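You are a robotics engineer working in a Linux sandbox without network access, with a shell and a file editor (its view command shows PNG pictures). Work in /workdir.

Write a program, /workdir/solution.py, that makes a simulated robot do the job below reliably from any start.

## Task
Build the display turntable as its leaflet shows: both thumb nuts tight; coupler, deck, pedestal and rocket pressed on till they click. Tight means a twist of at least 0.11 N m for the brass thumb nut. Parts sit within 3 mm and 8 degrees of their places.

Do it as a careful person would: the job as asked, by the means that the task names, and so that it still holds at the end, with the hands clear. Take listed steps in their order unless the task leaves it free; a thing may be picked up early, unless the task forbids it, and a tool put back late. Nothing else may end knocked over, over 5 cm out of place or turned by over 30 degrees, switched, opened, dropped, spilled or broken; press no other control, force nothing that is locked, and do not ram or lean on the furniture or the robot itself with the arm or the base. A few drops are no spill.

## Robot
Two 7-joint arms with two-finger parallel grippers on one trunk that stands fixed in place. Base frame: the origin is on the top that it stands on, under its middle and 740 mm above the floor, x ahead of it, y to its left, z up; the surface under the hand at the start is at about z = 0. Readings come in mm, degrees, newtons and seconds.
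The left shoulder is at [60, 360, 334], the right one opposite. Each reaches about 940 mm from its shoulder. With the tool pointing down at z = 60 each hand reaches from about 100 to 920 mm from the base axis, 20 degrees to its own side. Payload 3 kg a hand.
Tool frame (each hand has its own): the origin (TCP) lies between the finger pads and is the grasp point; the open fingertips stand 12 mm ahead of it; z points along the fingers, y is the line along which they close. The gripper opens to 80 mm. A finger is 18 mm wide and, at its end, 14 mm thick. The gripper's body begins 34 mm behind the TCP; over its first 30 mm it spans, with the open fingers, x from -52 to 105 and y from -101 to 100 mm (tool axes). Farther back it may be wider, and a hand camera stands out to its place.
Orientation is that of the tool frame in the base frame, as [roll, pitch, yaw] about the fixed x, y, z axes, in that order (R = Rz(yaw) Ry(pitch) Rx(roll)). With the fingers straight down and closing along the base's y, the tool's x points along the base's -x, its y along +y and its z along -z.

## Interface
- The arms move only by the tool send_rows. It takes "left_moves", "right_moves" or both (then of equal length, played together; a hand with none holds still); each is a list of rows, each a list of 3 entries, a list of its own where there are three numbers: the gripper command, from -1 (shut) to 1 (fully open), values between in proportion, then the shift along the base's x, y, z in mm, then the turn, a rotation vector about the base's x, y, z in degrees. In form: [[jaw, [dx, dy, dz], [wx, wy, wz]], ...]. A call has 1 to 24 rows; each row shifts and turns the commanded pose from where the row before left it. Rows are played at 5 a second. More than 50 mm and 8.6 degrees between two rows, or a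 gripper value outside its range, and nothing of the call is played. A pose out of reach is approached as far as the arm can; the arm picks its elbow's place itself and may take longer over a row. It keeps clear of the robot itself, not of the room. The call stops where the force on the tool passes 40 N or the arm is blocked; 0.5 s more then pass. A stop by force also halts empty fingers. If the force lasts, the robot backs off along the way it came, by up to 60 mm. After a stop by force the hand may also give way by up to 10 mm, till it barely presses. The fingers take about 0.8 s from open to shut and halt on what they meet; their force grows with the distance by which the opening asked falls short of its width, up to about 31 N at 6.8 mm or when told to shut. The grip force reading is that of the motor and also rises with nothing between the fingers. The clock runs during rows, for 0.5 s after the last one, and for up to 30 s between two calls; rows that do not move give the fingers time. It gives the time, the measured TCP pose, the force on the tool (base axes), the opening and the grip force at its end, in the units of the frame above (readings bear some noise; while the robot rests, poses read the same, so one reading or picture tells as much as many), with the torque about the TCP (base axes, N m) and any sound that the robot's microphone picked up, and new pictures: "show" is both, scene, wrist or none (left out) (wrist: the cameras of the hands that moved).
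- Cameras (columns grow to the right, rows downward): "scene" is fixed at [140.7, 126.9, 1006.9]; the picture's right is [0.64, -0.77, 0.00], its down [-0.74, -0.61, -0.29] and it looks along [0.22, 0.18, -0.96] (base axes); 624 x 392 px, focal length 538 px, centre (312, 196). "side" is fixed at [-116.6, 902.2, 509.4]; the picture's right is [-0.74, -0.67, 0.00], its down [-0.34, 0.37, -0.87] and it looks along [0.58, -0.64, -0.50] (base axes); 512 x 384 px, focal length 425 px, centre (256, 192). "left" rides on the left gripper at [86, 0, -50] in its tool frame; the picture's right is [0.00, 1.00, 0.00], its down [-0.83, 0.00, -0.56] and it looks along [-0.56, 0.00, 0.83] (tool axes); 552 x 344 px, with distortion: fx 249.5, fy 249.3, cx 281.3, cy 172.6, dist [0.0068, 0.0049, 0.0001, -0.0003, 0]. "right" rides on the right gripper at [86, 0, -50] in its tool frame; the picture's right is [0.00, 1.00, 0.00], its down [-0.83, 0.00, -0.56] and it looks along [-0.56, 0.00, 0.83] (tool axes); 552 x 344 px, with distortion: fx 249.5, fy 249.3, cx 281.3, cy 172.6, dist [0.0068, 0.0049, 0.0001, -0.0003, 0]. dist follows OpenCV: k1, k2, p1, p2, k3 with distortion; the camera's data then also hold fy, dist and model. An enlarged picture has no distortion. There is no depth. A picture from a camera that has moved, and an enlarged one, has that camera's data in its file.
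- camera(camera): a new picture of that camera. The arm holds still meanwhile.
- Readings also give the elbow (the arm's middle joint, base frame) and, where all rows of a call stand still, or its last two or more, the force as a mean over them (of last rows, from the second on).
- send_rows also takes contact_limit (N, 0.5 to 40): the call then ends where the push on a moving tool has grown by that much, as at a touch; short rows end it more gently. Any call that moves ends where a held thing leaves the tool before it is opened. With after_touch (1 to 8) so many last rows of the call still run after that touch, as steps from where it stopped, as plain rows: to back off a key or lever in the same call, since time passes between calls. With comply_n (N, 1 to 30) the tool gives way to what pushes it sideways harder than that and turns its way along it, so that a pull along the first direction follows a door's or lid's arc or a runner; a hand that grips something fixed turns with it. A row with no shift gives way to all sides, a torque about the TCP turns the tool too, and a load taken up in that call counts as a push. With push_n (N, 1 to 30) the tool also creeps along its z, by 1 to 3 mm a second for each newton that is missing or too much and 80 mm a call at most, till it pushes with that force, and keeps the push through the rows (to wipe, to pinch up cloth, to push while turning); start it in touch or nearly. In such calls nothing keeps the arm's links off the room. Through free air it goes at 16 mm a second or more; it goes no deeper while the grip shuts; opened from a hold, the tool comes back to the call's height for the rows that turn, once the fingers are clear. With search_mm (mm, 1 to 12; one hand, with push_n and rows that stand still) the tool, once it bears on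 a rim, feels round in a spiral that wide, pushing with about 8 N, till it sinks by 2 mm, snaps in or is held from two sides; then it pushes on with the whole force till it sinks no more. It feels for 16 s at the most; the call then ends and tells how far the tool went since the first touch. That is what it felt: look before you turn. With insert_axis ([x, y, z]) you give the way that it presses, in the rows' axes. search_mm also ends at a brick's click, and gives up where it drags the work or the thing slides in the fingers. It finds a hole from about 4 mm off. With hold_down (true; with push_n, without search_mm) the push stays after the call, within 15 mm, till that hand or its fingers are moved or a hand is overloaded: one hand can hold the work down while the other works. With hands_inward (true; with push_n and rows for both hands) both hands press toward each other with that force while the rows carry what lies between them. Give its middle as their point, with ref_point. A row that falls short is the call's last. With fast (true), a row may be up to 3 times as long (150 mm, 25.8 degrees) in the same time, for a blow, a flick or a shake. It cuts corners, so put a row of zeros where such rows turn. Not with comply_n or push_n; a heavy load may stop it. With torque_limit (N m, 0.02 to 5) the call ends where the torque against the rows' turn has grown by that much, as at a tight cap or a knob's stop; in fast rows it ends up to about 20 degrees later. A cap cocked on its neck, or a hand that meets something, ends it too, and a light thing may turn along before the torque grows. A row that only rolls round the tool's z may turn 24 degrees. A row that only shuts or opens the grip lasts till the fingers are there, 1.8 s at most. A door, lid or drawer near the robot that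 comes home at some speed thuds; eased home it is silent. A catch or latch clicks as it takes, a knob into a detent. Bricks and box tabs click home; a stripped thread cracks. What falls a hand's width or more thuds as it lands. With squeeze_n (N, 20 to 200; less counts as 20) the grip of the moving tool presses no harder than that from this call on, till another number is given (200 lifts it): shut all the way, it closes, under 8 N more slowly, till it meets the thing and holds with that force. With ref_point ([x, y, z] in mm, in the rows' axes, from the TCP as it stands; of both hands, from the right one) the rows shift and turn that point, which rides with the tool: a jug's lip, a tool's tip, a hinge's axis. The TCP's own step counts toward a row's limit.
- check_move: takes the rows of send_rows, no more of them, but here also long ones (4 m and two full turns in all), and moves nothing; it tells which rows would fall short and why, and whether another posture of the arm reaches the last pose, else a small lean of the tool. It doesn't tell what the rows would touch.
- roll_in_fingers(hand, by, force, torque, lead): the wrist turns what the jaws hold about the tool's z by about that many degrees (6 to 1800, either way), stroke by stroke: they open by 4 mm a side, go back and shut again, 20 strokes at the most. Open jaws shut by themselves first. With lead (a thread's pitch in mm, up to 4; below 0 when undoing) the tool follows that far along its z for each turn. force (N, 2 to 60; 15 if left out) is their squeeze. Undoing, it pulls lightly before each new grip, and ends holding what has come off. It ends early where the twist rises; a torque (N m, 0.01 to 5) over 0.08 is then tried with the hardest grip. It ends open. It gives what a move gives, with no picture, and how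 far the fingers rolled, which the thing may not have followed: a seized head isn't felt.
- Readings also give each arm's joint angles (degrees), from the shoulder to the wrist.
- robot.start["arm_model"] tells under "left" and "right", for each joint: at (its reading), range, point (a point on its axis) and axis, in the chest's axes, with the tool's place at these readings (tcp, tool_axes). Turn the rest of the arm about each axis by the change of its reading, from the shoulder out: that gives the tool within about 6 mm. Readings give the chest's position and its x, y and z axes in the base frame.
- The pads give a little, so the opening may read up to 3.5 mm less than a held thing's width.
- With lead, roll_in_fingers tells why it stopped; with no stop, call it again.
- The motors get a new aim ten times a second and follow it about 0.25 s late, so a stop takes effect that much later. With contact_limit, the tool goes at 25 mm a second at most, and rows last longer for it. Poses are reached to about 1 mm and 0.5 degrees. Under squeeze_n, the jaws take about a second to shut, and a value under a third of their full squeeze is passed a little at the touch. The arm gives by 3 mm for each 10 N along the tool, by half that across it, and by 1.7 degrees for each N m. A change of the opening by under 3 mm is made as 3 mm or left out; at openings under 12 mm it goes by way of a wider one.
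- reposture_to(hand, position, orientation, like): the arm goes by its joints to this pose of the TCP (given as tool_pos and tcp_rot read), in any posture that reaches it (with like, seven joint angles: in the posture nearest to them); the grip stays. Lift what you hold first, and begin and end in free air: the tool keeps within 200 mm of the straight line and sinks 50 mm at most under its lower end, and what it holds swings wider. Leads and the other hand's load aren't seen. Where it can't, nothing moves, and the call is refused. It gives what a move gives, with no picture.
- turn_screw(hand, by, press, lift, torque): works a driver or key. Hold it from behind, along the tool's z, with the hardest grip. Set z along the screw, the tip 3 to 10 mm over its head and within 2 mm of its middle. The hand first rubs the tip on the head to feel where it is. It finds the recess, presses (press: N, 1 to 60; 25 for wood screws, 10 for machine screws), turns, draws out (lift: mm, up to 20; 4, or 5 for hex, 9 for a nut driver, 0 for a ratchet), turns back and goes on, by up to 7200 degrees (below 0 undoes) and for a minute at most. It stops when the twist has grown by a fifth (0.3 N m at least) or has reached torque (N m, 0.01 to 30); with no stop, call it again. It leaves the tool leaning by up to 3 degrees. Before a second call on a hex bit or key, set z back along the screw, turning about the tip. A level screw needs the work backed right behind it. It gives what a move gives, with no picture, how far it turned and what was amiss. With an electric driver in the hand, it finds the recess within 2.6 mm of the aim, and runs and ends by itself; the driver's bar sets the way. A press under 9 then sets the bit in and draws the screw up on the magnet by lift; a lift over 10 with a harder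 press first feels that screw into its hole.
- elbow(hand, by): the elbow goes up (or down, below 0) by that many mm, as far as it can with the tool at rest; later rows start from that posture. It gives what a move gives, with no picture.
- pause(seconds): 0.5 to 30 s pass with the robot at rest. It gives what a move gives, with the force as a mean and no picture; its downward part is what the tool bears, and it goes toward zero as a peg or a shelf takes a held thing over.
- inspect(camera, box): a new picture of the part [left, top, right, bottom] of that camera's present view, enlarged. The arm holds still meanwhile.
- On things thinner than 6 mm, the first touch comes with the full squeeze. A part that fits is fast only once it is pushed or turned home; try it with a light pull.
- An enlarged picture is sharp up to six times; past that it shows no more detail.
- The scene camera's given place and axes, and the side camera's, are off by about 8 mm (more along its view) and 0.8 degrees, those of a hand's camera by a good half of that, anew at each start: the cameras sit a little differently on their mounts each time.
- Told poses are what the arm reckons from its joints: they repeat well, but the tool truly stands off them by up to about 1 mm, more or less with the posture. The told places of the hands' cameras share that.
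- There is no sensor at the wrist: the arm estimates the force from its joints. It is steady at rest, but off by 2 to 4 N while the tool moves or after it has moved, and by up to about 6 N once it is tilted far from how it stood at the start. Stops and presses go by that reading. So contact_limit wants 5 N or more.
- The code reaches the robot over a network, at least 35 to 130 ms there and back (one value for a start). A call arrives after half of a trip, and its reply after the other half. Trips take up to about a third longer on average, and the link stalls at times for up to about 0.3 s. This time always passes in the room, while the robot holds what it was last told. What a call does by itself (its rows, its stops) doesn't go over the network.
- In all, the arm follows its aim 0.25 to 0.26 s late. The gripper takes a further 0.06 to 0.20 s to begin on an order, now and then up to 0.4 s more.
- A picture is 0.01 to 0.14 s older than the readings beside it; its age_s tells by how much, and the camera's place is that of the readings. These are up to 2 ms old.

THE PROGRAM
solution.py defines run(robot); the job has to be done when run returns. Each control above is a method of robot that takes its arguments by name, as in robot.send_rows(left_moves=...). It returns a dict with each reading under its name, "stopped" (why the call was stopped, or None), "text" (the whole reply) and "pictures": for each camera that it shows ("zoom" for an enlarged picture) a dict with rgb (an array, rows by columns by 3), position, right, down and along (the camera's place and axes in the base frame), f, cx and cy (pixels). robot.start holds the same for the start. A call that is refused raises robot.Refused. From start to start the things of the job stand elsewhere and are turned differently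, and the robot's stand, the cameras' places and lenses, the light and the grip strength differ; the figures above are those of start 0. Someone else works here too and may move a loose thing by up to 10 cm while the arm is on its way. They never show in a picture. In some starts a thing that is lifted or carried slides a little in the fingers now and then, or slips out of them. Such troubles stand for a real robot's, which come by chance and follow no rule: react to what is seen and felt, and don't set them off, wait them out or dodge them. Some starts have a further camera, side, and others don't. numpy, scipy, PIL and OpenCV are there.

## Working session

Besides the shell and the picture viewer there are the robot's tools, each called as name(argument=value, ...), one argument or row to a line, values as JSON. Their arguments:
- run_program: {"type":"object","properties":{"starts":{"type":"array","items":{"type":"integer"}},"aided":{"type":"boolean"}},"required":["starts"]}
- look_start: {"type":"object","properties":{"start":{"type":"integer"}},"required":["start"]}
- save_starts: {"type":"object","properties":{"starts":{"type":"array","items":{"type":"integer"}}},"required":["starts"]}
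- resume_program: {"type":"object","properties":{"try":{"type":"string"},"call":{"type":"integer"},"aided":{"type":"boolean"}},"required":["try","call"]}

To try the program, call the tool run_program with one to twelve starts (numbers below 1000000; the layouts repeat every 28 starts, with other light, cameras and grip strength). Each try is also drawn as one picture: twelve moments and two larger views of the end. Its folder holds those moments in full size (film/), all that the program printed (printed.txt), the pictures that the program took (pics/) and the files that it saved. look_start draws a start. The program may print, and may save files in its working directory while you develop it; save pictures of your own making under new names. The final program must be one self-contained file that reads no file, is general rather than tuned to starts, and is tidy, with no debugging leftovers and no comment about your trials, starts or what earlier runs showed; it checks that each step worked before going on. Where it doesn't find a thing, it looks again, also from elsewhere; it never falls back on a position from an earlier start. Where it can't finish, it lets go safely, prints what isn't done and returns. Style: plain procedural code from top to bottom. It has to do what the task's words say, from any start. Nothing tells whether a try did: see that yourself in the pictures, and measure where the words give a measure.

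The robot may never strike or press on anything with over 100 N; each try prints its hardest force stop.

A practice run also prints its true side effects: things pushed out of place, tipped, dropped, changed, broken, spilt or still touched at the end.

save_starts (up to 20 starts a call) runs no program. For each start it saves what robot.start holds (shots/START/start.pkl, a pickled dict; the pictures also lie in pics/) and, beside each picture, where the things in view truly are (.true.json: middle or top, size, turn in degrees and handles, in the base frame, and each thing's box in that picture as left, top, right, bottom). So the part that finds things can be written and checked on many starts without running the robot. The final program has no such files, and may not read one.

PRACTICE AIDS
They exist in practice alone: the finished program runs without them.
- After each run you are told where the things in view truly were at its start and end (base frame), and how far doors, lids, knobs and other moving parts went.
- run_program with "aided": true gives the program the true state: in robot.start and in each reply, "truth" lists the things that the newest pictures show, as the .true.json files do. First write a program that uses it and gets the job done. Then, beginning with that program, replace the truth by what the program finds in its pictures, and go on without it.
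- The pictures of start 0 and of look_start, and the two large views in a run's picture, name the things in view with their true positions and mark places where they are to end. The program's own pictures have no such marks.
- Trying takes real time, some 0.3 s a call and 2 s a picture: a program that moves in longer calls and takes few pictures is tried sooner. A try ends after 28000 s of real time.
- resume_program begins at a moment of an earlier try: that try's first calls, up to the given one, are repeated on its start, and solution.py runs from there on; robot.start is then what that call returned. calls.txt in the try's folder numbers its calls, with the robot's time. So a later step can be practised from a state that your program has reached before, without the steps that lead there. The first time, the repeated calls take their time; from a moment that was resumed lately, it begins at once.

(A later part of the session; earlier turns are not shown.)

run_program(
  starts=[368,369,370,371,372,373,374,375,376,377,378,554],
)

```text
start 368: the program ran to its end; ended at 1501 s after 948 calls; force stops 0; side effects: none; picture: runs/052_start368/film.png
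truly, at the start (base frame, mm): square turntable plinth middle [314.0, 257.0, 28.0], turned -96.0 degrees; teal gear motor middle [281.0, 426.0, 18.0], turned -93.0 degrees; nylon spacer middle [493.0, 262.0, 10.0], turned -115.0 degrees; nylon spacer middle [263.0, 504.0, 10.0], turned 160.0 degrees; roller post middle [326.0, 509.0, 21.0], turned -53.0 degrees; roller post middle [442.0, 493.0, 21.0], turned -65.0 degrees; roller post middle [518.0, 524.0, 21.0], turned -74.0 degrees; roller post middle [504.0, 316.0, 21.0], turned 143.0 degrees; brass thumb nut middle [444.0, 538.0, 7.0], turned -148.0 degrees; brass thumb nut middle [490.0, 406.0, 7.0], turned -48.0 degrees; cross coupler middle [122.0, 503.0, 13.0], turned 86.0 degrees; round card deck middle [260.0, 44.0, 10.0], turned 104.0 degrees; round pedestal middle [475.0, 190.0, 21.0], turned -64.0 degrees; model rocket middle [452.0, 96.0, 15.0], turned -167.0 degrees; pin rack middle [390.0, 475.0, 7.0], turned -90.0 degrees; turntable leaflet middle [634.0, 270.0, 133.0], turned -90.0 degrees
truly, at the end (base frame, mm): square turntable plinth middle [314.0, 258.0, 28.0], turned -99.0 degrees; teal gear motor middle [310.0, 232.0, 46.0], turned -99.0 degrees; nylon spacer middle [343.0, 240.0, 37.0], turned -64.0 degrees; nylon spacer middle [281.0, 249.0, 37.0], turned 91.0 degrees; roller post middle [369.0, 298.0, 48.0], turned -54.0 degrees; roller post middle [274.0, 312.0, 48.0], turned 36.0 degrees; roller post middle [260.0, 218.0, 48.0], turned 126.0 degrees; roller post middle [355.0, 203.0, 48.0], turned 36.0 degrees; brass thumb nut middle [343.0, 239.0, 55.0], turned -178.0 degrees; brass thumb nut middle [281.0, 249.0, 55.0], turned -16.0 degrees; cross coupler middle [314.0,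 257.0, 68.0], turned 171.0 degrees; round card deck middle [314.0, 257.0, 79.0], turned -160.0 degrees; round pedestal middle [314.0, 257.0, 93.0], turned -14.0 degrees; model rocket middle [314.0, 257.0, 146.0], turned -10.0 degrees; turntable leaflet middle [634.0, 270.0, 133.0], turned -90.0 degrees; motor test rig middle [350.0, -420.0, 30.0], turned -90.0 degrees
The turntable is built.

start 369: the program ran to its end; ended at 1307 s after 906 calls; force stops 0; side effects: none; picture: runs/052_start369/film.png
truly, at the start (base frame, mm): square turntable plinth middle [290.0, 120.0, 28.0], turned -90.0 degrees; teal gear motor middle [130.0, 144.0, 18.0], turned 114.0 degrees; nylon spacer middle [216.0, 264.0, 10.0], turned 44.0 degrees; nylon spacer middle [395.0, 403.0, 10.0], turned 50.0 degrees; roller post middle [271.0, 274.0, 21.0], turned 3.0 degrees; roller post middle [387.0, 286.0, 21.0], turned 141.0 degrees; roller post middle [430.0, 300.0, 21.0], turned 45.0 degrees; roller post middle [438.0, 113.0, 21.0], turned -11.0 degrees; brass thumb nut middle [293.0, 397.0, 7.0], turned 43.0 degrees; brass thumb nut middle [412.0, 172.0, 7.0], turned 41.0 degrees; cross coupler middle [199.0, 377.0, 13.0], turned -140.0 degrees; round card deck middle [165.0, -98.0, 10.0], turned -70.0 degrees; round pedestal middle [427.0, 7.0, 21.0], turned 90.0 degrees; model rocket middle [357.0, -62.0, 15.0], turned -93.0 degrees; turntable leaflet middle [584.0, 120.0, 133.0], turned -90.0 degrees; pin rack middle [340.0, 325.0, 7.0], turned -90.0 degrees
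truly, at the end (base frame, mm): square turntable plinth middle [290.0, 120.0, 28.0], turned -92.0 degrees; nylon spacer middle [321.0, 105.0, 37.0], turned 179.0 degrees; nylon spacer middle [259.0, 107.0, 37.0], turned 34.0 degrees; roller post middle [244.0, 169.0, 48.0], turned -137.0 degrees; roller post middle [241.0, 74.0, 48.0], turned 133.0 degrees; roller post middle [337.0, 71.0, 48.0], turned 43.0 degrees; roller post middle [340.0, 167.0, 48.0], turned -46.0 degrees; brass thumb nut middle [321.0, 105.0, 55.0], turned 106.0 degrees; brass thumb nut middle [258.0, 107.0, 55.0], turned 15.0 degrees; cross coupler middle [290.0, 120.0, 68.0], turned -91.0 degrees; round card deck middle [290.0, 120.0, 79.0], turned 33.0 degrees; round pedestal middle [290.0, 120.0, 93.0], turned 103.0 degrees; model rocket middle [290.0, 120.0, 146.0], turned 0.0 degrees; turntable leaflet middle [584.0, 120.0, 133.0], turned -90.0 degrees; wiring chart middle [584.0, -570.0, 133.0], turned -90.0 degrees; pin rack middle [340.0, 325.0, 7.0], turned -90.0 degrees
Trouble: the fingers have not closed on the nut as they should.
The turntable is built.

start 370: the program ran to its end; ended at 1537 s after 994 calls; force stops 0; side effects: none; picture: runs/052_start370/film.png
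truly, at the start (base frame, mm): square turntable plinth middle [300.0, 118.0, 28.0], turned -92.0 degrees; teal gear motor middle [231.0, 279.0, 18.0], turned -88.0 degrees; nylon spacer middle [430.0, 140.0, 10.0], turned 41.0 degrees; nylon spacer middle [145.0, 206.0, 10.0], turned -98.0 degrees; roller post middle [384.0, 376.0, 21.0], turned -111.0 degrees; roller post middle [550.0, 388.0, 21.0], turned -60.0 degrees; roller post middle [478.0, 412.0, 21.0], turned -146.0 degrees; roller post middle [329.0, -35.0, 21.0], turned 41.0 degrees; brass thumb nut middle [392.0, 270.0, 7.0], turned 13.0 degrees; brass thumb nut middle [397.0, 318.0, 7.0], turned 133.0 degrees; cross coupler middle [205.0, 431.0, 13.0], turned -98.0 degrees; round card deck middle [201.0, -98.0, 10.0], turned -10.0 degrees; round pedestal middle [122.0, 49.0, 21.0], turned -26.0 degrees; model rocket middle [484.0, -155.0, 15.0], turned -149.0 degrees; turntable leaflet middle [584.0, 120.0, 133.0], turned -90.0 degrees; pin rack middle [340.0, 325.0, 7.0], turned -90.0 degrees
truly, at the end (base frame, mm): square turntable plinth middle [300.0, 115.0, 28.0], turned -100.0 degrees; teal gear motor middle [295.0, 90.0, 46.0], turned -100.0 degrees; nylon spacer middle [328.0, 95.0, 37.0], turned -15.0 degrees; roller post middle [356.0, 154.0, 48.0], turned -55.0 degrees; roller post middle [244.0, 76.0, 48.0], turned 125.0 degrees; roller post middle [261.0, 171.0, 48.0], turned 35.0 degrees; roller post middle [338.0, 59.0, 48.0], turned 35.0 degrees; brass thumb nut middle [328.0, 95.0, 55.0], turned -34.0 degrees; brass thumb nut middle [266.0, 107.0, 55.0], turned 137.0 degrees; cross coupler middle [300.0, 115.0, 68.0], turned -100.0 degrees; round card deck middle [300.0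, 115.0, 79.0], turned 54.0 degrees; round pedestal middle [300.0, 115.0, 93.0], turned 99.0 degrees; model rocket middle [300.0, 115.0, 146.0], turned -9.0 degrees; turntable leaflet middle [584.0, 120.0, 133.0], turned -90.0 degrees; wiring chart middle [584.0, -570.0, 133.0], turned -90.0 degrees; pin rack middle [340.0, 325.0, 7.0], turned -90.0 degrees
The turntable is built.

start 371: the program ran to its end; ended at 1467 s after 1005 calls; force stops 0; side effects: none; picture: runs/052_start371/film.png
truly, at the start (base frame, mm): square turntable plinth middle [290.0, 120.0, 28.0], turned -90.0 degrees; teal gear motor middle [245.0, 264.0, 18.0], turned -90.0 degrees; nylon spacer middle [418.0, 269.0, 10.0], turned 96.0 degrees; nylon spacer middle [440.0, 327.0, 10.0], turned 126.0 degrees; roller post middle [389.0, 294.0, 21.0], turned -90.0 degrees; roller post middle [451.0, 113.0, 21.0], turned 23.0 degrees; roller post middle [386.0, 411.0, 21.0], turned -13.0 degrees; roller post middle [407.0, 102.0, 21.0], turned -153.0 degrees; brass thumb nut middle [439.0, 179.0, 7.0], turned 12.0 degrees; brass thumb nut middle [427.0, -30.0, 7.0], turned -96.0 degrees; cross coupler middle [212.0, 365.0, 13.0], turned -50.0 degrees; round card deck middle [267.0, -112.0, 10.0], turned -101.0 degrees; round pedestal middle [429.0, 41.0, 21.0], turned -141.0 degrees; model rocket middle [407.0, -155.0, 15.0], turned 95.0 degrees; turntable leaflet middle [584.0, 120.0, 133.0], turned -90.0 degrees; pin rack middle [340.0, 325.0, 7.0], turned -90.0 degrees
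truly, at the end (base frame, mm): square turntable plinth middle [289.0, 120.0, 28.0], turned -95.0 degrees; teal gear motor middle [287.0, 94.0, 46.0], turned -95.0 degrees; nylon spacer middle [257.0, 109.0, 37.0], turned 93.0 degrees; nylon spacer middle [320.0, 103.0, 37.0], turned 56.0 degrees; roller post middle [246.0, 172.0, 48.0], turned 39.0 degrees; roller post middle [342.0, 163.0, 48.0], turned -50.0 degrees; roller post middle [237.0, 76.0, 48.0], turned -50.0 degrees; roller post middle [333.0, 68.0, 48.0], turned -140.0 degrees; brass thumb nut middle [257.0, 109.0, 55.0], turned -2.0 degrees; brass thumb nut middle [320.0, 103.0, 55.0], turned -155.0 degrees; cross coupler middle [290.0, 120.0, 68.0], turned -5.0 degrees; round card deck middle [290.0, 120.0, 79.0], turned -92.0 degrees; round pedestal middle [290.0, 120.0, 93.0], turned -147.0 degrees; model rocket middle [290.0, 120.0, 146.0], turned -6.0 degrees; turntable leaflet middle [584.0, 120.0, 133.0], turned -90.0 degrees; wiring chart middle [584.0, -570.0, 133.0], turned -90.0 degrees
Trouble: the motor is not home on its seat.
The turntable is built.

start 372: the program ran to its end; ended at 1273 s after 889 calls; force stops 1, the hardest at 40 N; side effects: none; picture: runs/052_start372/film.png
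truly, at the start (base frame, mm): square turntable plinth middle [314.0, 158.0, 28.0], turned -87.0 degrees; teal gear motor middle [289.0, 333.0, 18.0], turned -98.0 degrees; nylon spacer middle [468.0, 305.0, 10.0], turned -141.0 degrees; nylon spacer middle [437.0, 220.0, 10.0], turned 47.0 degrees; roller post middle [556.0, 443.0, 21.0], turned -93.0 degrees; roller post middle [460.0, 269.0, 21.0], turned -141.0 degrees; roller post middle [483.0, 201.0, 21.0], turned 43.0 degrees; roller post middle [169.0, 402.0, 21.0], turned 82.0 degrees; brass thumb nut middle [487.0, 371.0, 7.0], turned -151.0 degrees; brass thumb nut middle [360.0, 294.0, 7.0], turned -68.0 degrees; cross coupler middle [297.0, 447.0, 13.0], turned -81.0 degrees; round card deck middle [243.0, -46.0, 10.0], turned -10.0 degrees; round pedestal middle [401.0, -80.0, 21.0], turned -78.0 degrees; model rocket middle [480.0, 65.0, 15.0], turned 156.0 degrees; turntable leaflet middle [634.0, 170.0, 133.0], turned -90.0 degrees; pin rack middle [390.0, 375.0, 7.0], turned -90.0 degrees
truly, at the end (base frame, mm): square turntable plinth middle [313.0, 159.0, 28.0], turned -92.0 degrees; teal gear motor middle [311.0, 134.0, 46.0], turned -92.0 degrees; nylon spacer middle [281.0, 147.0, 37.0], turned -129.0 degrees; nylon spacer middle [344.0, 144.0, 37.0], turned 29.0 degrees; roller post middle [263.0, 113.0, 48.0], turned 133.0 degrees; roller post middle [363.0, 206.0, 48.0], turned 133.0 degrees; roller post middle [266.0, 209.0, 48.0], turned -137.0 degrees; roller post middle [359.0, 110.0, 48.0], turned -137.0 degrees; brass thumb nut middle [344.0, 144.0, 55.0], turned 120.0 degrees; brass thumb nut middle [281.0, 147.0, 55.0], turned -126.0 degrees; cross coupler middle [312.0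, 159.0, 68.0], turned 88.0 degrees; round card deck middle [312.0, 159.0, 79.0], turned -42.0 degrees; round pedestal middle [312.0, 159.0, 93.0], turned -81.0 degrees; model rocket middle [312.0, 159.0, 146.0], turned -1.0 degrees; turntable leaflet middle [634.0, 170.0, 133.0], turned -90.0 degrees; motor test rig middle [350.0, -520.0, 30.0], turned -90.0 degrees
The turntable is built.

start 373: the program ran to its end; ended at 1479 s after 954 calls; force stops 0; side effects: none; picture: runs/052_start373/film.png
truly, at the start (base frame, mm): square turntable plinth middle [290.0, 420.0, 28.0], turned -90.0 degrees; teal gear motor middle [252.0, 586.0, 18.0], turned -89.0 degrees; nylon spacer middle [420.0, 555.0, 10.0], turned 71.0 degrees; nylon spacer middle [461.0, 632.0, 10.0], turned -26.0 degrees; roller post middle [119.0, 483.0, 21.0], turned -92.0 degrees; roller post middle [525.0, 662.0, 21.0], turned 172.0 degrees; roller post middle [449.0, 505.0, 21.0], turned 138.0 degrees; roller post middle [314.0, 280.0, 21.0], turned 46.0 degrees; brass thumb nut middle [256.0, 679.0, 7.0], turned -40.0 degrees; brass thumb nut middle [155.0, 550.0, 7.0], turned 176.0 degrees; cross coupler middle [92.0, 656.0, 13.0], turned 159.0 degrees; round card deck middle [161.0, 201.0, 10.0], turned -107.0 degrees; round pedestal middle [356.0, 212.0, 21.0], turned 81.0 degrees; model rocket middle [422.0, 138.0, 13.0], turned 109.0 degrees; white patch lead middle [411.0, 28.0, 3.0]; white banana plug middle [432.0, -68.0, 6.0], turned 0.0 degrees
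truly, at the end (base frame, mm): square turntable plinth middle [290.0, 420.0, 28.0], turned -93.0 degrees; teal gear motor middle [289.0, 395.0, 46.0], turned -93.0 degrees; nylon spacer middle [321.0, 405.0, 37.0], turned -143.0 degrees; nylon spacer middle [258.0, 408.0, 37.0], turned 136.0 degrees; roller post middle [336.0, 370.0, 48.0], turned -137.0 degrees; roller post middle [240.0, 374.0, 48.0], turned 132.0 degrees; roller post middle [341.0, 466.0, 48.0], turned -48.0 degrees; roller post middle [244.0, 471.0, 48.0], turned 42.0 degrees; brass thumb nut middle [258.0, 408.0, 55.0], turned 112.0 degrees; brass thumb nut middle [321.0, 405.0, 55.0], turned 42.0 degrees; cross coupler middle [291.0, 420.0, 68.0], turned 178.0 degrees; round card deck middle [291.0, 420.0, 79.0], turned -49.0 degrees; round pedestal middle [291.0, 420.0, 93.0], turned -72.0 degrees; model rocket middle [291.0, 420.0, 146.0], turned 86.0 degrees; turntable leaflet middle [582.0, 393.0, 133.0], turned -90.0 degrees; white patch lead middle [411.0, 28.0, 3.0]
The turntable is built.

start 374: the program ran to its end; ended at 1677 s after 1073 calls; force stops 0; side effects: none; picture: runs/052_start374/film.png
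truly, at the start (base frame, mm): square turntable plinth middle [340.0, 170.0, 28.0], turned -90.0 degrees; teal gear motor middle [185.0, 286.0, 18.0], turned 157.0 degrees; nylon spacer middle [470.0, 285.0, 18.0], turned -57.0 degrees; nylon spacer middle [462.0, 457.0, 10.0], turned -115.0 degrees; roller post middle [490.0, 111.0, 21.0], turned 81.0 degrees; roller post middle [351.0, 378.0, 21.0], turned -117.0 degrees; roller post middle [401.0, 388.0, 21.0], turned -105.0 degrees; roller post middle [309.0, 304.0, 21.0], turned -133.0 degrees; brass thumb nut middle [190.0, 161.0, 7.0], turned -111.0 degrees; brass thumb nut middle [518.0, 429.0, 7.0], turned 119.0 degrees; cross coupler middle [183.0, 453.0, 13.0], turned -167.0 degrees; round card deck middle [267.0, -50.0, 10.0], turned 19.0 degrees; round pedestal middle [477.0, 221.0, 21.0], turned 1.0 degrees; model rocket middle [592.0, -126.0, 15.0], turned 169.0 degrees; turntable leaflet middle [634.0, 170.0, 133.0], turned -90.0 degrees; pin rack middle [477.0, 338.0, 7.0], turned -113.0 degrees
truly, at the end (base frame, mm): square turntable plinth middle [341.0, 166.0, 28.0], turned -103.0 degrees; teal gear motor middle [335.0, 141.0, 46.0], turned -103.0 degrees; nylon spacer middle [368.0, 145.0, 37.0], turned -101.0 degrees; nylon spacer middle [308.0, 160.0, 37.0], turned -147.0 degrees; roller post middle [305.0, 224.0, 48.0], turned -148.0 degrees; roller post middle [399.0, 202.0, 48.0], turned 122.0 degrees; roller post middle [283.0, 129.0, 48.0], turned -58.0 degrees; roller post middle [377.0, 108.0, 48.0], turned 32.0 degrees; brass thumb nut middle [369.0, 145.0, 55.0], turned 109.0 degrees; brass thumb nut middle [307.0, 159.0, 55.0], turned 53.0 degrees; cross coupler middle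 [341.0, 166.0, 68.0], turned 167.0 degrees; round card deck middle [341.0, 166.0, 79.0], turned 36.0 degrees; round pedestal middle [341.0, 166.0, 93.0], turned 2.0 degrees; model rocket middle [341.0, 166.0, 146.0], turned -105.0 degrees; turntable leaflet middle [635.0, 170.0, 133.0], turned -90.0 degrees; motor test rig middle [350.0, -520.0, 30.0], turned -90.0 degrees
Trouble: something is in the way of the fingers at the rocket.
The turntable is built.

start 375: the program ran to its end; ended at 2042 s after 1260 calls; force stops 0; side effects: none; picture: runs/052_start375/film.png
truly, at the start (base frame, mm): square turntable plinth middle [264.0, 164.0, 28.0], turned -178.0 degrees; teal gear motor middle [434.0, 228.0, 18.0], turned 142.0 degrees; nylon spacer middle [509.0, 385.0, 10.0], turned 73.0 degrees; nylon spacer middle [291.0, 332.0, 10.0], turned -142.0 degrees; roller post middle [607.0, 368.0, 21.0], turned -178.0 degrees; roller post middle [459.0, 373.0, 21.0], turned -173.0 degrees; roller post middle [501.0, 326.0, 21.0], turned -85.0 degrees; roller post middle [292.0, 292.0, 21.0], turned 44.0 degrees; brass thumb nut middle [398.0, 314.0, 9.0], turned 81.0 degrees; brass thumb nut middle [550.0, 446.0, 7.0], turned 136.0 degrees; cross coupler middle [212.0, 387.0, 13.0], turned -136.0 degrees; round card deck middle [317.0, -47.0, 10.0], turned -84.0 degrees; round pedestal middle [459.0, 117.0, 21.0], turned 58.0 degrees; model rocket middle [483.0, -84.0, 44.0], turned -30.0 degrees; turntable leaflet middle [630.0, 115.0, 133.0], turned -91.0 degrees; pin rack middle [379.0, 366.0, 7.0], turned -99.0 degrees
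truly, at the end (base frame, mm): square turntable plinth middle [264.0, 163.0, 28.0], turned 177.0 degrees; teal gear motor middle [239.0, 165.0, 46.0], turned 177.0 degrees; nylon spacer middle [252.0, 196.0, 37.0], turned -169.0 degrees; nylon spacer middle [249.0, 133.0, 37.0], turned -85.0 degrees; roller post middle [218.0, 214.0, 48.0], turned 42.0 degrees; roller post middle [310.0, 113.0, 48.0], turned -138.0 degrees; roller post middle [315.0, 209.0, 48.0], turned -48.0 degrees; roller post middle [214.0, 118.0, 48.0], turned -48.0 degrees; brass thumb nut middle [248.0, 133.0, 55.0], turned -8.0 degrees; brass thumb nut middle [251.0, 196.0, 55.0], turned 115.0 degrees; cross coupler middle [264.0, 163.0, 68.0], turned -3.0 degrees; round card deck middle [264.0, 163.0, 79.0], turned -57.0 degrees; round pedestal middle [264.0, 163.0, 93.0], turned 86.0 degrees; model rocket middle [264.0, 163.0, 146.0], turned -2.0 degrees; turntable leaflet middle [630.0, 115.0, 133.0], turned -91.0 degrees; motor test rig middle [350.0, -520.0, 30.0], turned -90.0 degrees
Trouble: the nut has slipped out of the fingers.
Trouble: the nut has slipped out of the fingers.
The turntable is built.

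start 376: the program ran to its end; ended at 1324 s after 893 calls; force stops 0; side effects: none; picture: runs/052_start376/film.png
truly, at the start (base frame, mm): square turntable plinth middle [333.0, 473.0, 28.0], turned -85.0 degrees; teal gear motor middle [325.0, 623.0, 18.0], turned 0.0 degrees; nylon spacer middle [525.0, 708.0, 10.0], turned 163.0 degrees; nylon spacer middle [409.0, 315.0, 10.0], turned -86.0 degrees; roller post middle [201.0, 687.0, 21.0], turned 137.0 degrees; roller post middle [172.0, 554.0, 21.0], turned -17.0 degrees; roller post middle [97.0, 703.0, 21.0], turned -18.0 degrees; roller post middle [490.0, 558.0, 21.0], turned 16.0 degrees; brass thumb nut middle [461.0, 384.0, 7.0], turned 1.0 degrees; brass thumb nut middle [481.0, 466.0, 7.0], turned -27.0 degrees; cross coupler middle [306.0, 745.0, 13.0], turned 61.0 degrees; round card deck middle [226.0, 254.0, 10.0], turned -19.0 degrees; round pedestal middle [478.0, 297.0, 21.0], turned -83.0 degrees; model rocket middle [532.0, 186.0, 15.0], turned -151.0 degrees; white patch lead middle [461.0, 78.0, 3.0]; white banana plug middle [482.0, -18.0, 6.0], turned 0.0 degrees
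truly, at the end (base frame, mm): square turntable plinth middle [334.0, 474.0, 28.0], turned -87.0 degrees; teal gear motor middle [336.0, 448.0, 46.0], turned -87.0 degrees; nylon spacer middle [304.0, 459.0, 37.0], turned -60.0 degrees; nylon spacer middle [367.0, 462.0, 37.0], turned -22.0 degrees; roller post middle [284.0, 519.0, 48.0], turned -132.0 degrees; roller post middle [380.0, 525.0, 48.0], turned -43.0 degrees; roller post middle [289.0, 424.0, 48.0], turned 138.0 degrees; roller post middle [385.0, 428.0, 48.0], turned 47.0 degrees; brass thumb nut middle [304.0, 458.0, 55.0], turned 175.0 degrees; brass thumb nut middle [367.0, 461.0, 55.0], turned 51.0 degrees; cross coupler middle [335.0, 474.0, 68.0], turned 92.0 degrees; round card deck middle [335.0, 474.0, 79.0], turned -51.0 degrees; round pedestal middle [335.0, 474.0, 93.0], turned 25.0 degrees; model rocket middle [335.0, 474.0, 146.0], turned 3.0 degrees; blue patch lead middle [373.0, 78.0, 3.0]; white patch lead middle [461.0, 78.0, 3.0]
The turntable is built.

start 377: the program ran to its end; ended at 1697 s after 1124 calls; force stops 0; side effects: none; picture: runs/052_start377/film.png
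truly, at the start (base frame, mm): square turntable plinth middle [340.0, 170.0, 28.0], turned -90.0 degrees; teal gear motor middle [312.0, 325.0, 18.0], turned -84.0 degrees; nylon spacer middle [267.0, 414.0, 10.0], turned -109.0 degrees; nylon spacer middle [431.0, 293.0, 10.0], turned -140.0 degrees; roller post middle [472.0, 366.0, 21.0], turned 95.0 degrees; roller post middle [477.0, 126.0, 21.0], turned -60.0 degrees; roller post middle [208.0, 234.0, 21.0], turned 71.0 degrees; roller post middle [233.0, 300.0, 21.0], turned -21.0 degrees; brass thumb nut middle [502.0, 237.0, 7.0], turned -53.0 degrees; brass thumb nut middle [503.0, 300.0, 7.0], turned -172.0 degrees; cross coupler middle [189.0, 464.0, 13.0], turned -153.0 degrees; round card deck middle [289.0, -38.0, 10.0], turned -97.0 degrees; round pedestal middle [483.0, 33.0, 21.0], turned -88.0 degrees; model rocket middle [470.0, -105.0, 15.0], turned 39.0 degrees; turntable leaflet middle [634.0, 170.0, 133.0], turned -90.0 degrees; pin rack middle [390.0, 375.0, 7.0], turned -90.0 degrees
truly, at the end (base frame, mm): square turntable plinth middle [339.0, 170.0, 28.0], turned -92.0 degrees; teal gear motor middle [338.0, 144.0, 46.0], turned -92.0 degrees; nylon spacer middle [307.0, 158.0, 37.0], turned -109.0 degrees; nylon spacer middle [370.0, 155.0, 37.0], turned -172.0 degrees; roller post middle [388.0, 217.0, 48.0], turned 133.0 degrees; roller post middle [292.0, 220.0, 48.0], turned 43.0 degrees; roller post middle [289.0, 123.0, 48.0], turned 133.0 degrees; roller post middle [385.0, 121.0, 48.0], turned -137.0 degrees; brass thumb nut middle [370.0, 155.0, 55.0], turned -93.0 degrees; brass thumb nut middle [307.0, 157.0, 55.0], turned -177.0 degrees; cross coupler middle [339.0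, 170.0, 68.0], turned 178.0 degrees; round card deck middle [339.0, 170.0, 79.0], turned -84.0 degrees; round pedestal middle [339.0, 170.0, 93.0], turned -105.0 degrees; model rocket middle [339.0, 170.0, 146.0], turned -2.0 degrees; turntable leaflet middle [634.0, 170.0, 133.0], turned -90.0 degrees; motor test rig middle [350.0, -520.0, 30.0], turned -90.0 degrees
Trouble: the spacer has slipped out of the fingers.
Trouble: the post has slipped out of the fingers.
The turntable is built.

start 378: the program ran to its end; ended at 1429 s after 1018 calls; force stops 0; side effects: none; picture: runs/052_start378/film.png
truly, at the start (base frame, mm): square turntable plinth middle [292.0, 118.0, 28.0], turned -88.0 degrees; teal gear motor middle [240.0, 276.0, 18.0], turned -96.0 degrees; nylon spacer middle [456.0, 299.0, 10.0], turned 152.0 degrees; nylon spacer middle [415.0, 74.0, 10.0], turned -175.0 degrees; roller post middle [323.0, 244.0, 21.0], turned -25.0 degrees; roller post middle [396.0, 299.0, 21.0], turned -171.0 degrees; roller post middle [131.0, 216.0, 21.0], turned 61.0 degrees; roller post middle [426.0, 137.0, 21.0], turned -16.0 degrees; brass thumb nut middle [455.0, 200.0, 7.0], turned 62.0 degrees; brass thumb nut middle [330.0, 316.0, 9.0], turned 90.0 degrees; cross coupler middle [242.0, 372.0, 13.0], turned -1.0 degrees; round card deck middle [257.0, -76.0, 10.0], turned -175.0 degrees; round pedestal middle [407.0, -30.0, 21.0], turned -70.0 degrees; model rocket middle [429.0, -129.0, 15.0], turned 114.0 degrees; turntable leaflet middle [582.0, 120.0, 133.0], turned -90.0 degrees; pin rack middle [355.0, 334.0, 7.0], turned -89.0 degrees
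truly, at the end (base frame, mm): square turntable plinth middle [292.0, 118.0, 28.0], turned -90.0 degrees; teal gear motor middle [293.0, 93.0, 46.0], turned -90.0 degrees; nylon spacer middle [261.0, 104.0, 37.0], turned 137.0 degrees; nylon spacer middle [324.0, 104.0, 37.0], turned 170.0 degrees; roller post middle [341.0, 70.0, 48.0], turned -135.0 degrees; roller post middle [340.0, 166.0, 48.0], turned 135.0 degrees; roller post middle [245.0, 70.0, 48.0], turned 135.0 degrees; roller post middle [244.0, 166.0, 48.0], turned -135.0 degrees; brass thumb nut middle [324.0, 104.0, 55.0], turned 5.0 degrees; brass thumb nut middle [261.0, 104.0, 55.0], turned -177.0 degrees; cross coupler middle [293.0, 118.0, 68.0], turned 180.0 degrees; round card deck middle [293.0, 118.0, 79.0], turned -174.0 degrees; round pedestal middle [293.0, 118.0, 93.0], turned -65.0 degrees; model rocket middle [293.0, 118.0, 146.0], turned 0.0 degrees; turntable leaflet middle [582.0, 120.0, 133.0], turned -90.0 degrees; wiring chart middle [584.0, -570.0, 133.0], turned -90.0 degrees
The turntable is built.

start 554: the program ran to its end; ended at 1490 s after 993 calls; force stops 0; side effects: none; picture: runs/052_start554/film.png
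truly, at the start (base frame, mm): square turntable plinth middle [339.0, 192.0, 28.0], turned -88.0 degrees; teal gear motor middle [304.0, 415.0, 18.0], turned 15.0 degrees; nylon spacer middle [501.0, 212.0, 10.0], turned -48.0 degrees; nylon spacer middle [342.0, 332.0, 10.0], turned -166.0 degrees; roller post middle [160.0, 313.0, 21.0], turned 178.0 degrees; roller post middle [457.0, 235.0, 21.0], turned 3.0 degrees; roller post middle [497.0, 248.0, 21.0], turned 141.0 degrees; roller post middle [454.0, 369.0, 21.0], turned 165.0 degrees; brass thumb nut middle [477.0, 328.0, 7.0], turned -48.0 degrees; brass thumb nut middle [491.0, 140.0, 7.0], turned -98.0 degrees; cross coupler middle [479.0, 463.0, 13.0], turned -93.0 degrees; round card deck middle [155.0, -8.0, 10.0], turned 86.0 degrees; round pedestal middle [285.0, -101.0, 21.0], turned 23.0 degrees; model rocket middle [429.0, -14.0, 15.0], turned 99.0 degrees; wiring chart middle [634.0, -520.0, 133.0], turned -90.0 degrees; pin rack middle [390.0, 375.0, 7.0], turned -90.0 degrees
truly, at the end (base frame, mm): square turntable plinth middle [339.0, 152.0, 28.0], turned -91.0 degrees; teal gear motor middle [339.0, 126.0, 46.0], turned -91.0 degrees; nylon spacer middle [370.0, 137.0, 37.0], turned -64.0 degrees; nylon spacer middle [307.0, 139.0, 37.0], turned -16.0 degrees; roller post middle [290.0, 104.0, 48.0], turned 135.0 degrees; roller post middle [386.0, 103.0, 48.0], turned 43.0 degrees; roller post middle [387.0, 199.0, 48.0], turned 134.0 degrees; roller post middle [291.0, 200.0, 48.0], turned -136.0 degrees; brass thumb nut middle [307.0, 138.0, 55.0], turned -55.0 degrees; brass thumb nut middle [370.0, 137.0, 55.0], turned -125.0 degrees; cross coupler middle [339.0, 152.0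, 68.0], turned 179.0 degrees; round card deck middle [339.0, 152.0, 79.0], turned 130.0 degrees; round pedestal middle [339.0, 152.0, 93.0], turned 53.0 degrees; model rocket middle [339.0, 152.0, 146.0], turned -1.0 degrees; turntable leaflet middle [634.0, 170.0, 133.0], turned -90.0 degrees; motor test rig middle [350.0, -520.0, 30.0], turned -90.0 degrees
The turntable is built.
```

```bash
cd /workdir; md5sum solution.py; ls runs/052_start369; head -5 runs/052_start369/calls.txt | cut -c1-220; for d in runs/052_*; do echo $d snaps $(grep -c snap $d/calls.txt) twist $(grep -c -i twist $d/calls.txt) thud $(grep -c thud $d/calls.txt) crack $(grep -c crack $d/calls.txt); done; grep -n -B2 -A1 'passed its limit' runs/052_start372/calls.txt | cut -c1-220 | head
```

```text
c26f3ecad2c8c2c25cbf0e22f196855a  solution.py
calls.txt
film
film.png
pics
printed.txt
solution.py
1 1.1 s send_rows
2 4.6 s send_rows
3 6.8 s reposture_to
4 7.9 s send_rows
5 8.9 s pause
runs/052_start368 snaps 0 twist 0 thud 0 crack 0
runs/052_start369 snaps 0 twist 0 thud 0 crack 0
runs/052_start370 snaps 0 twist 0 thud 0 crack 0
runs/052_start371 snaps 0 twist 0 thud 0 crack 0
runs/052_start372 snaps 0 twist 0 thud 0 crack 0
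runs/052_start373 snaps 0 twist 0 thud 0 crack 0
runs/052_start374 snaps 0 twist 0 thud 0 crack 0
runs/052_start375 snaps 0 twist 0 thud 0 crack 0
runs/052_start376 snaps 0 twist 0 thud 0 crack 0
runs/052_start377 snaps 0 twist 0 thud 0 crack 0
runs/052_start378 snaps 0 twist 0 thud 0 crack 0
runs/052_start554 snaps 0 twist 0 thud 0 crack 0
```

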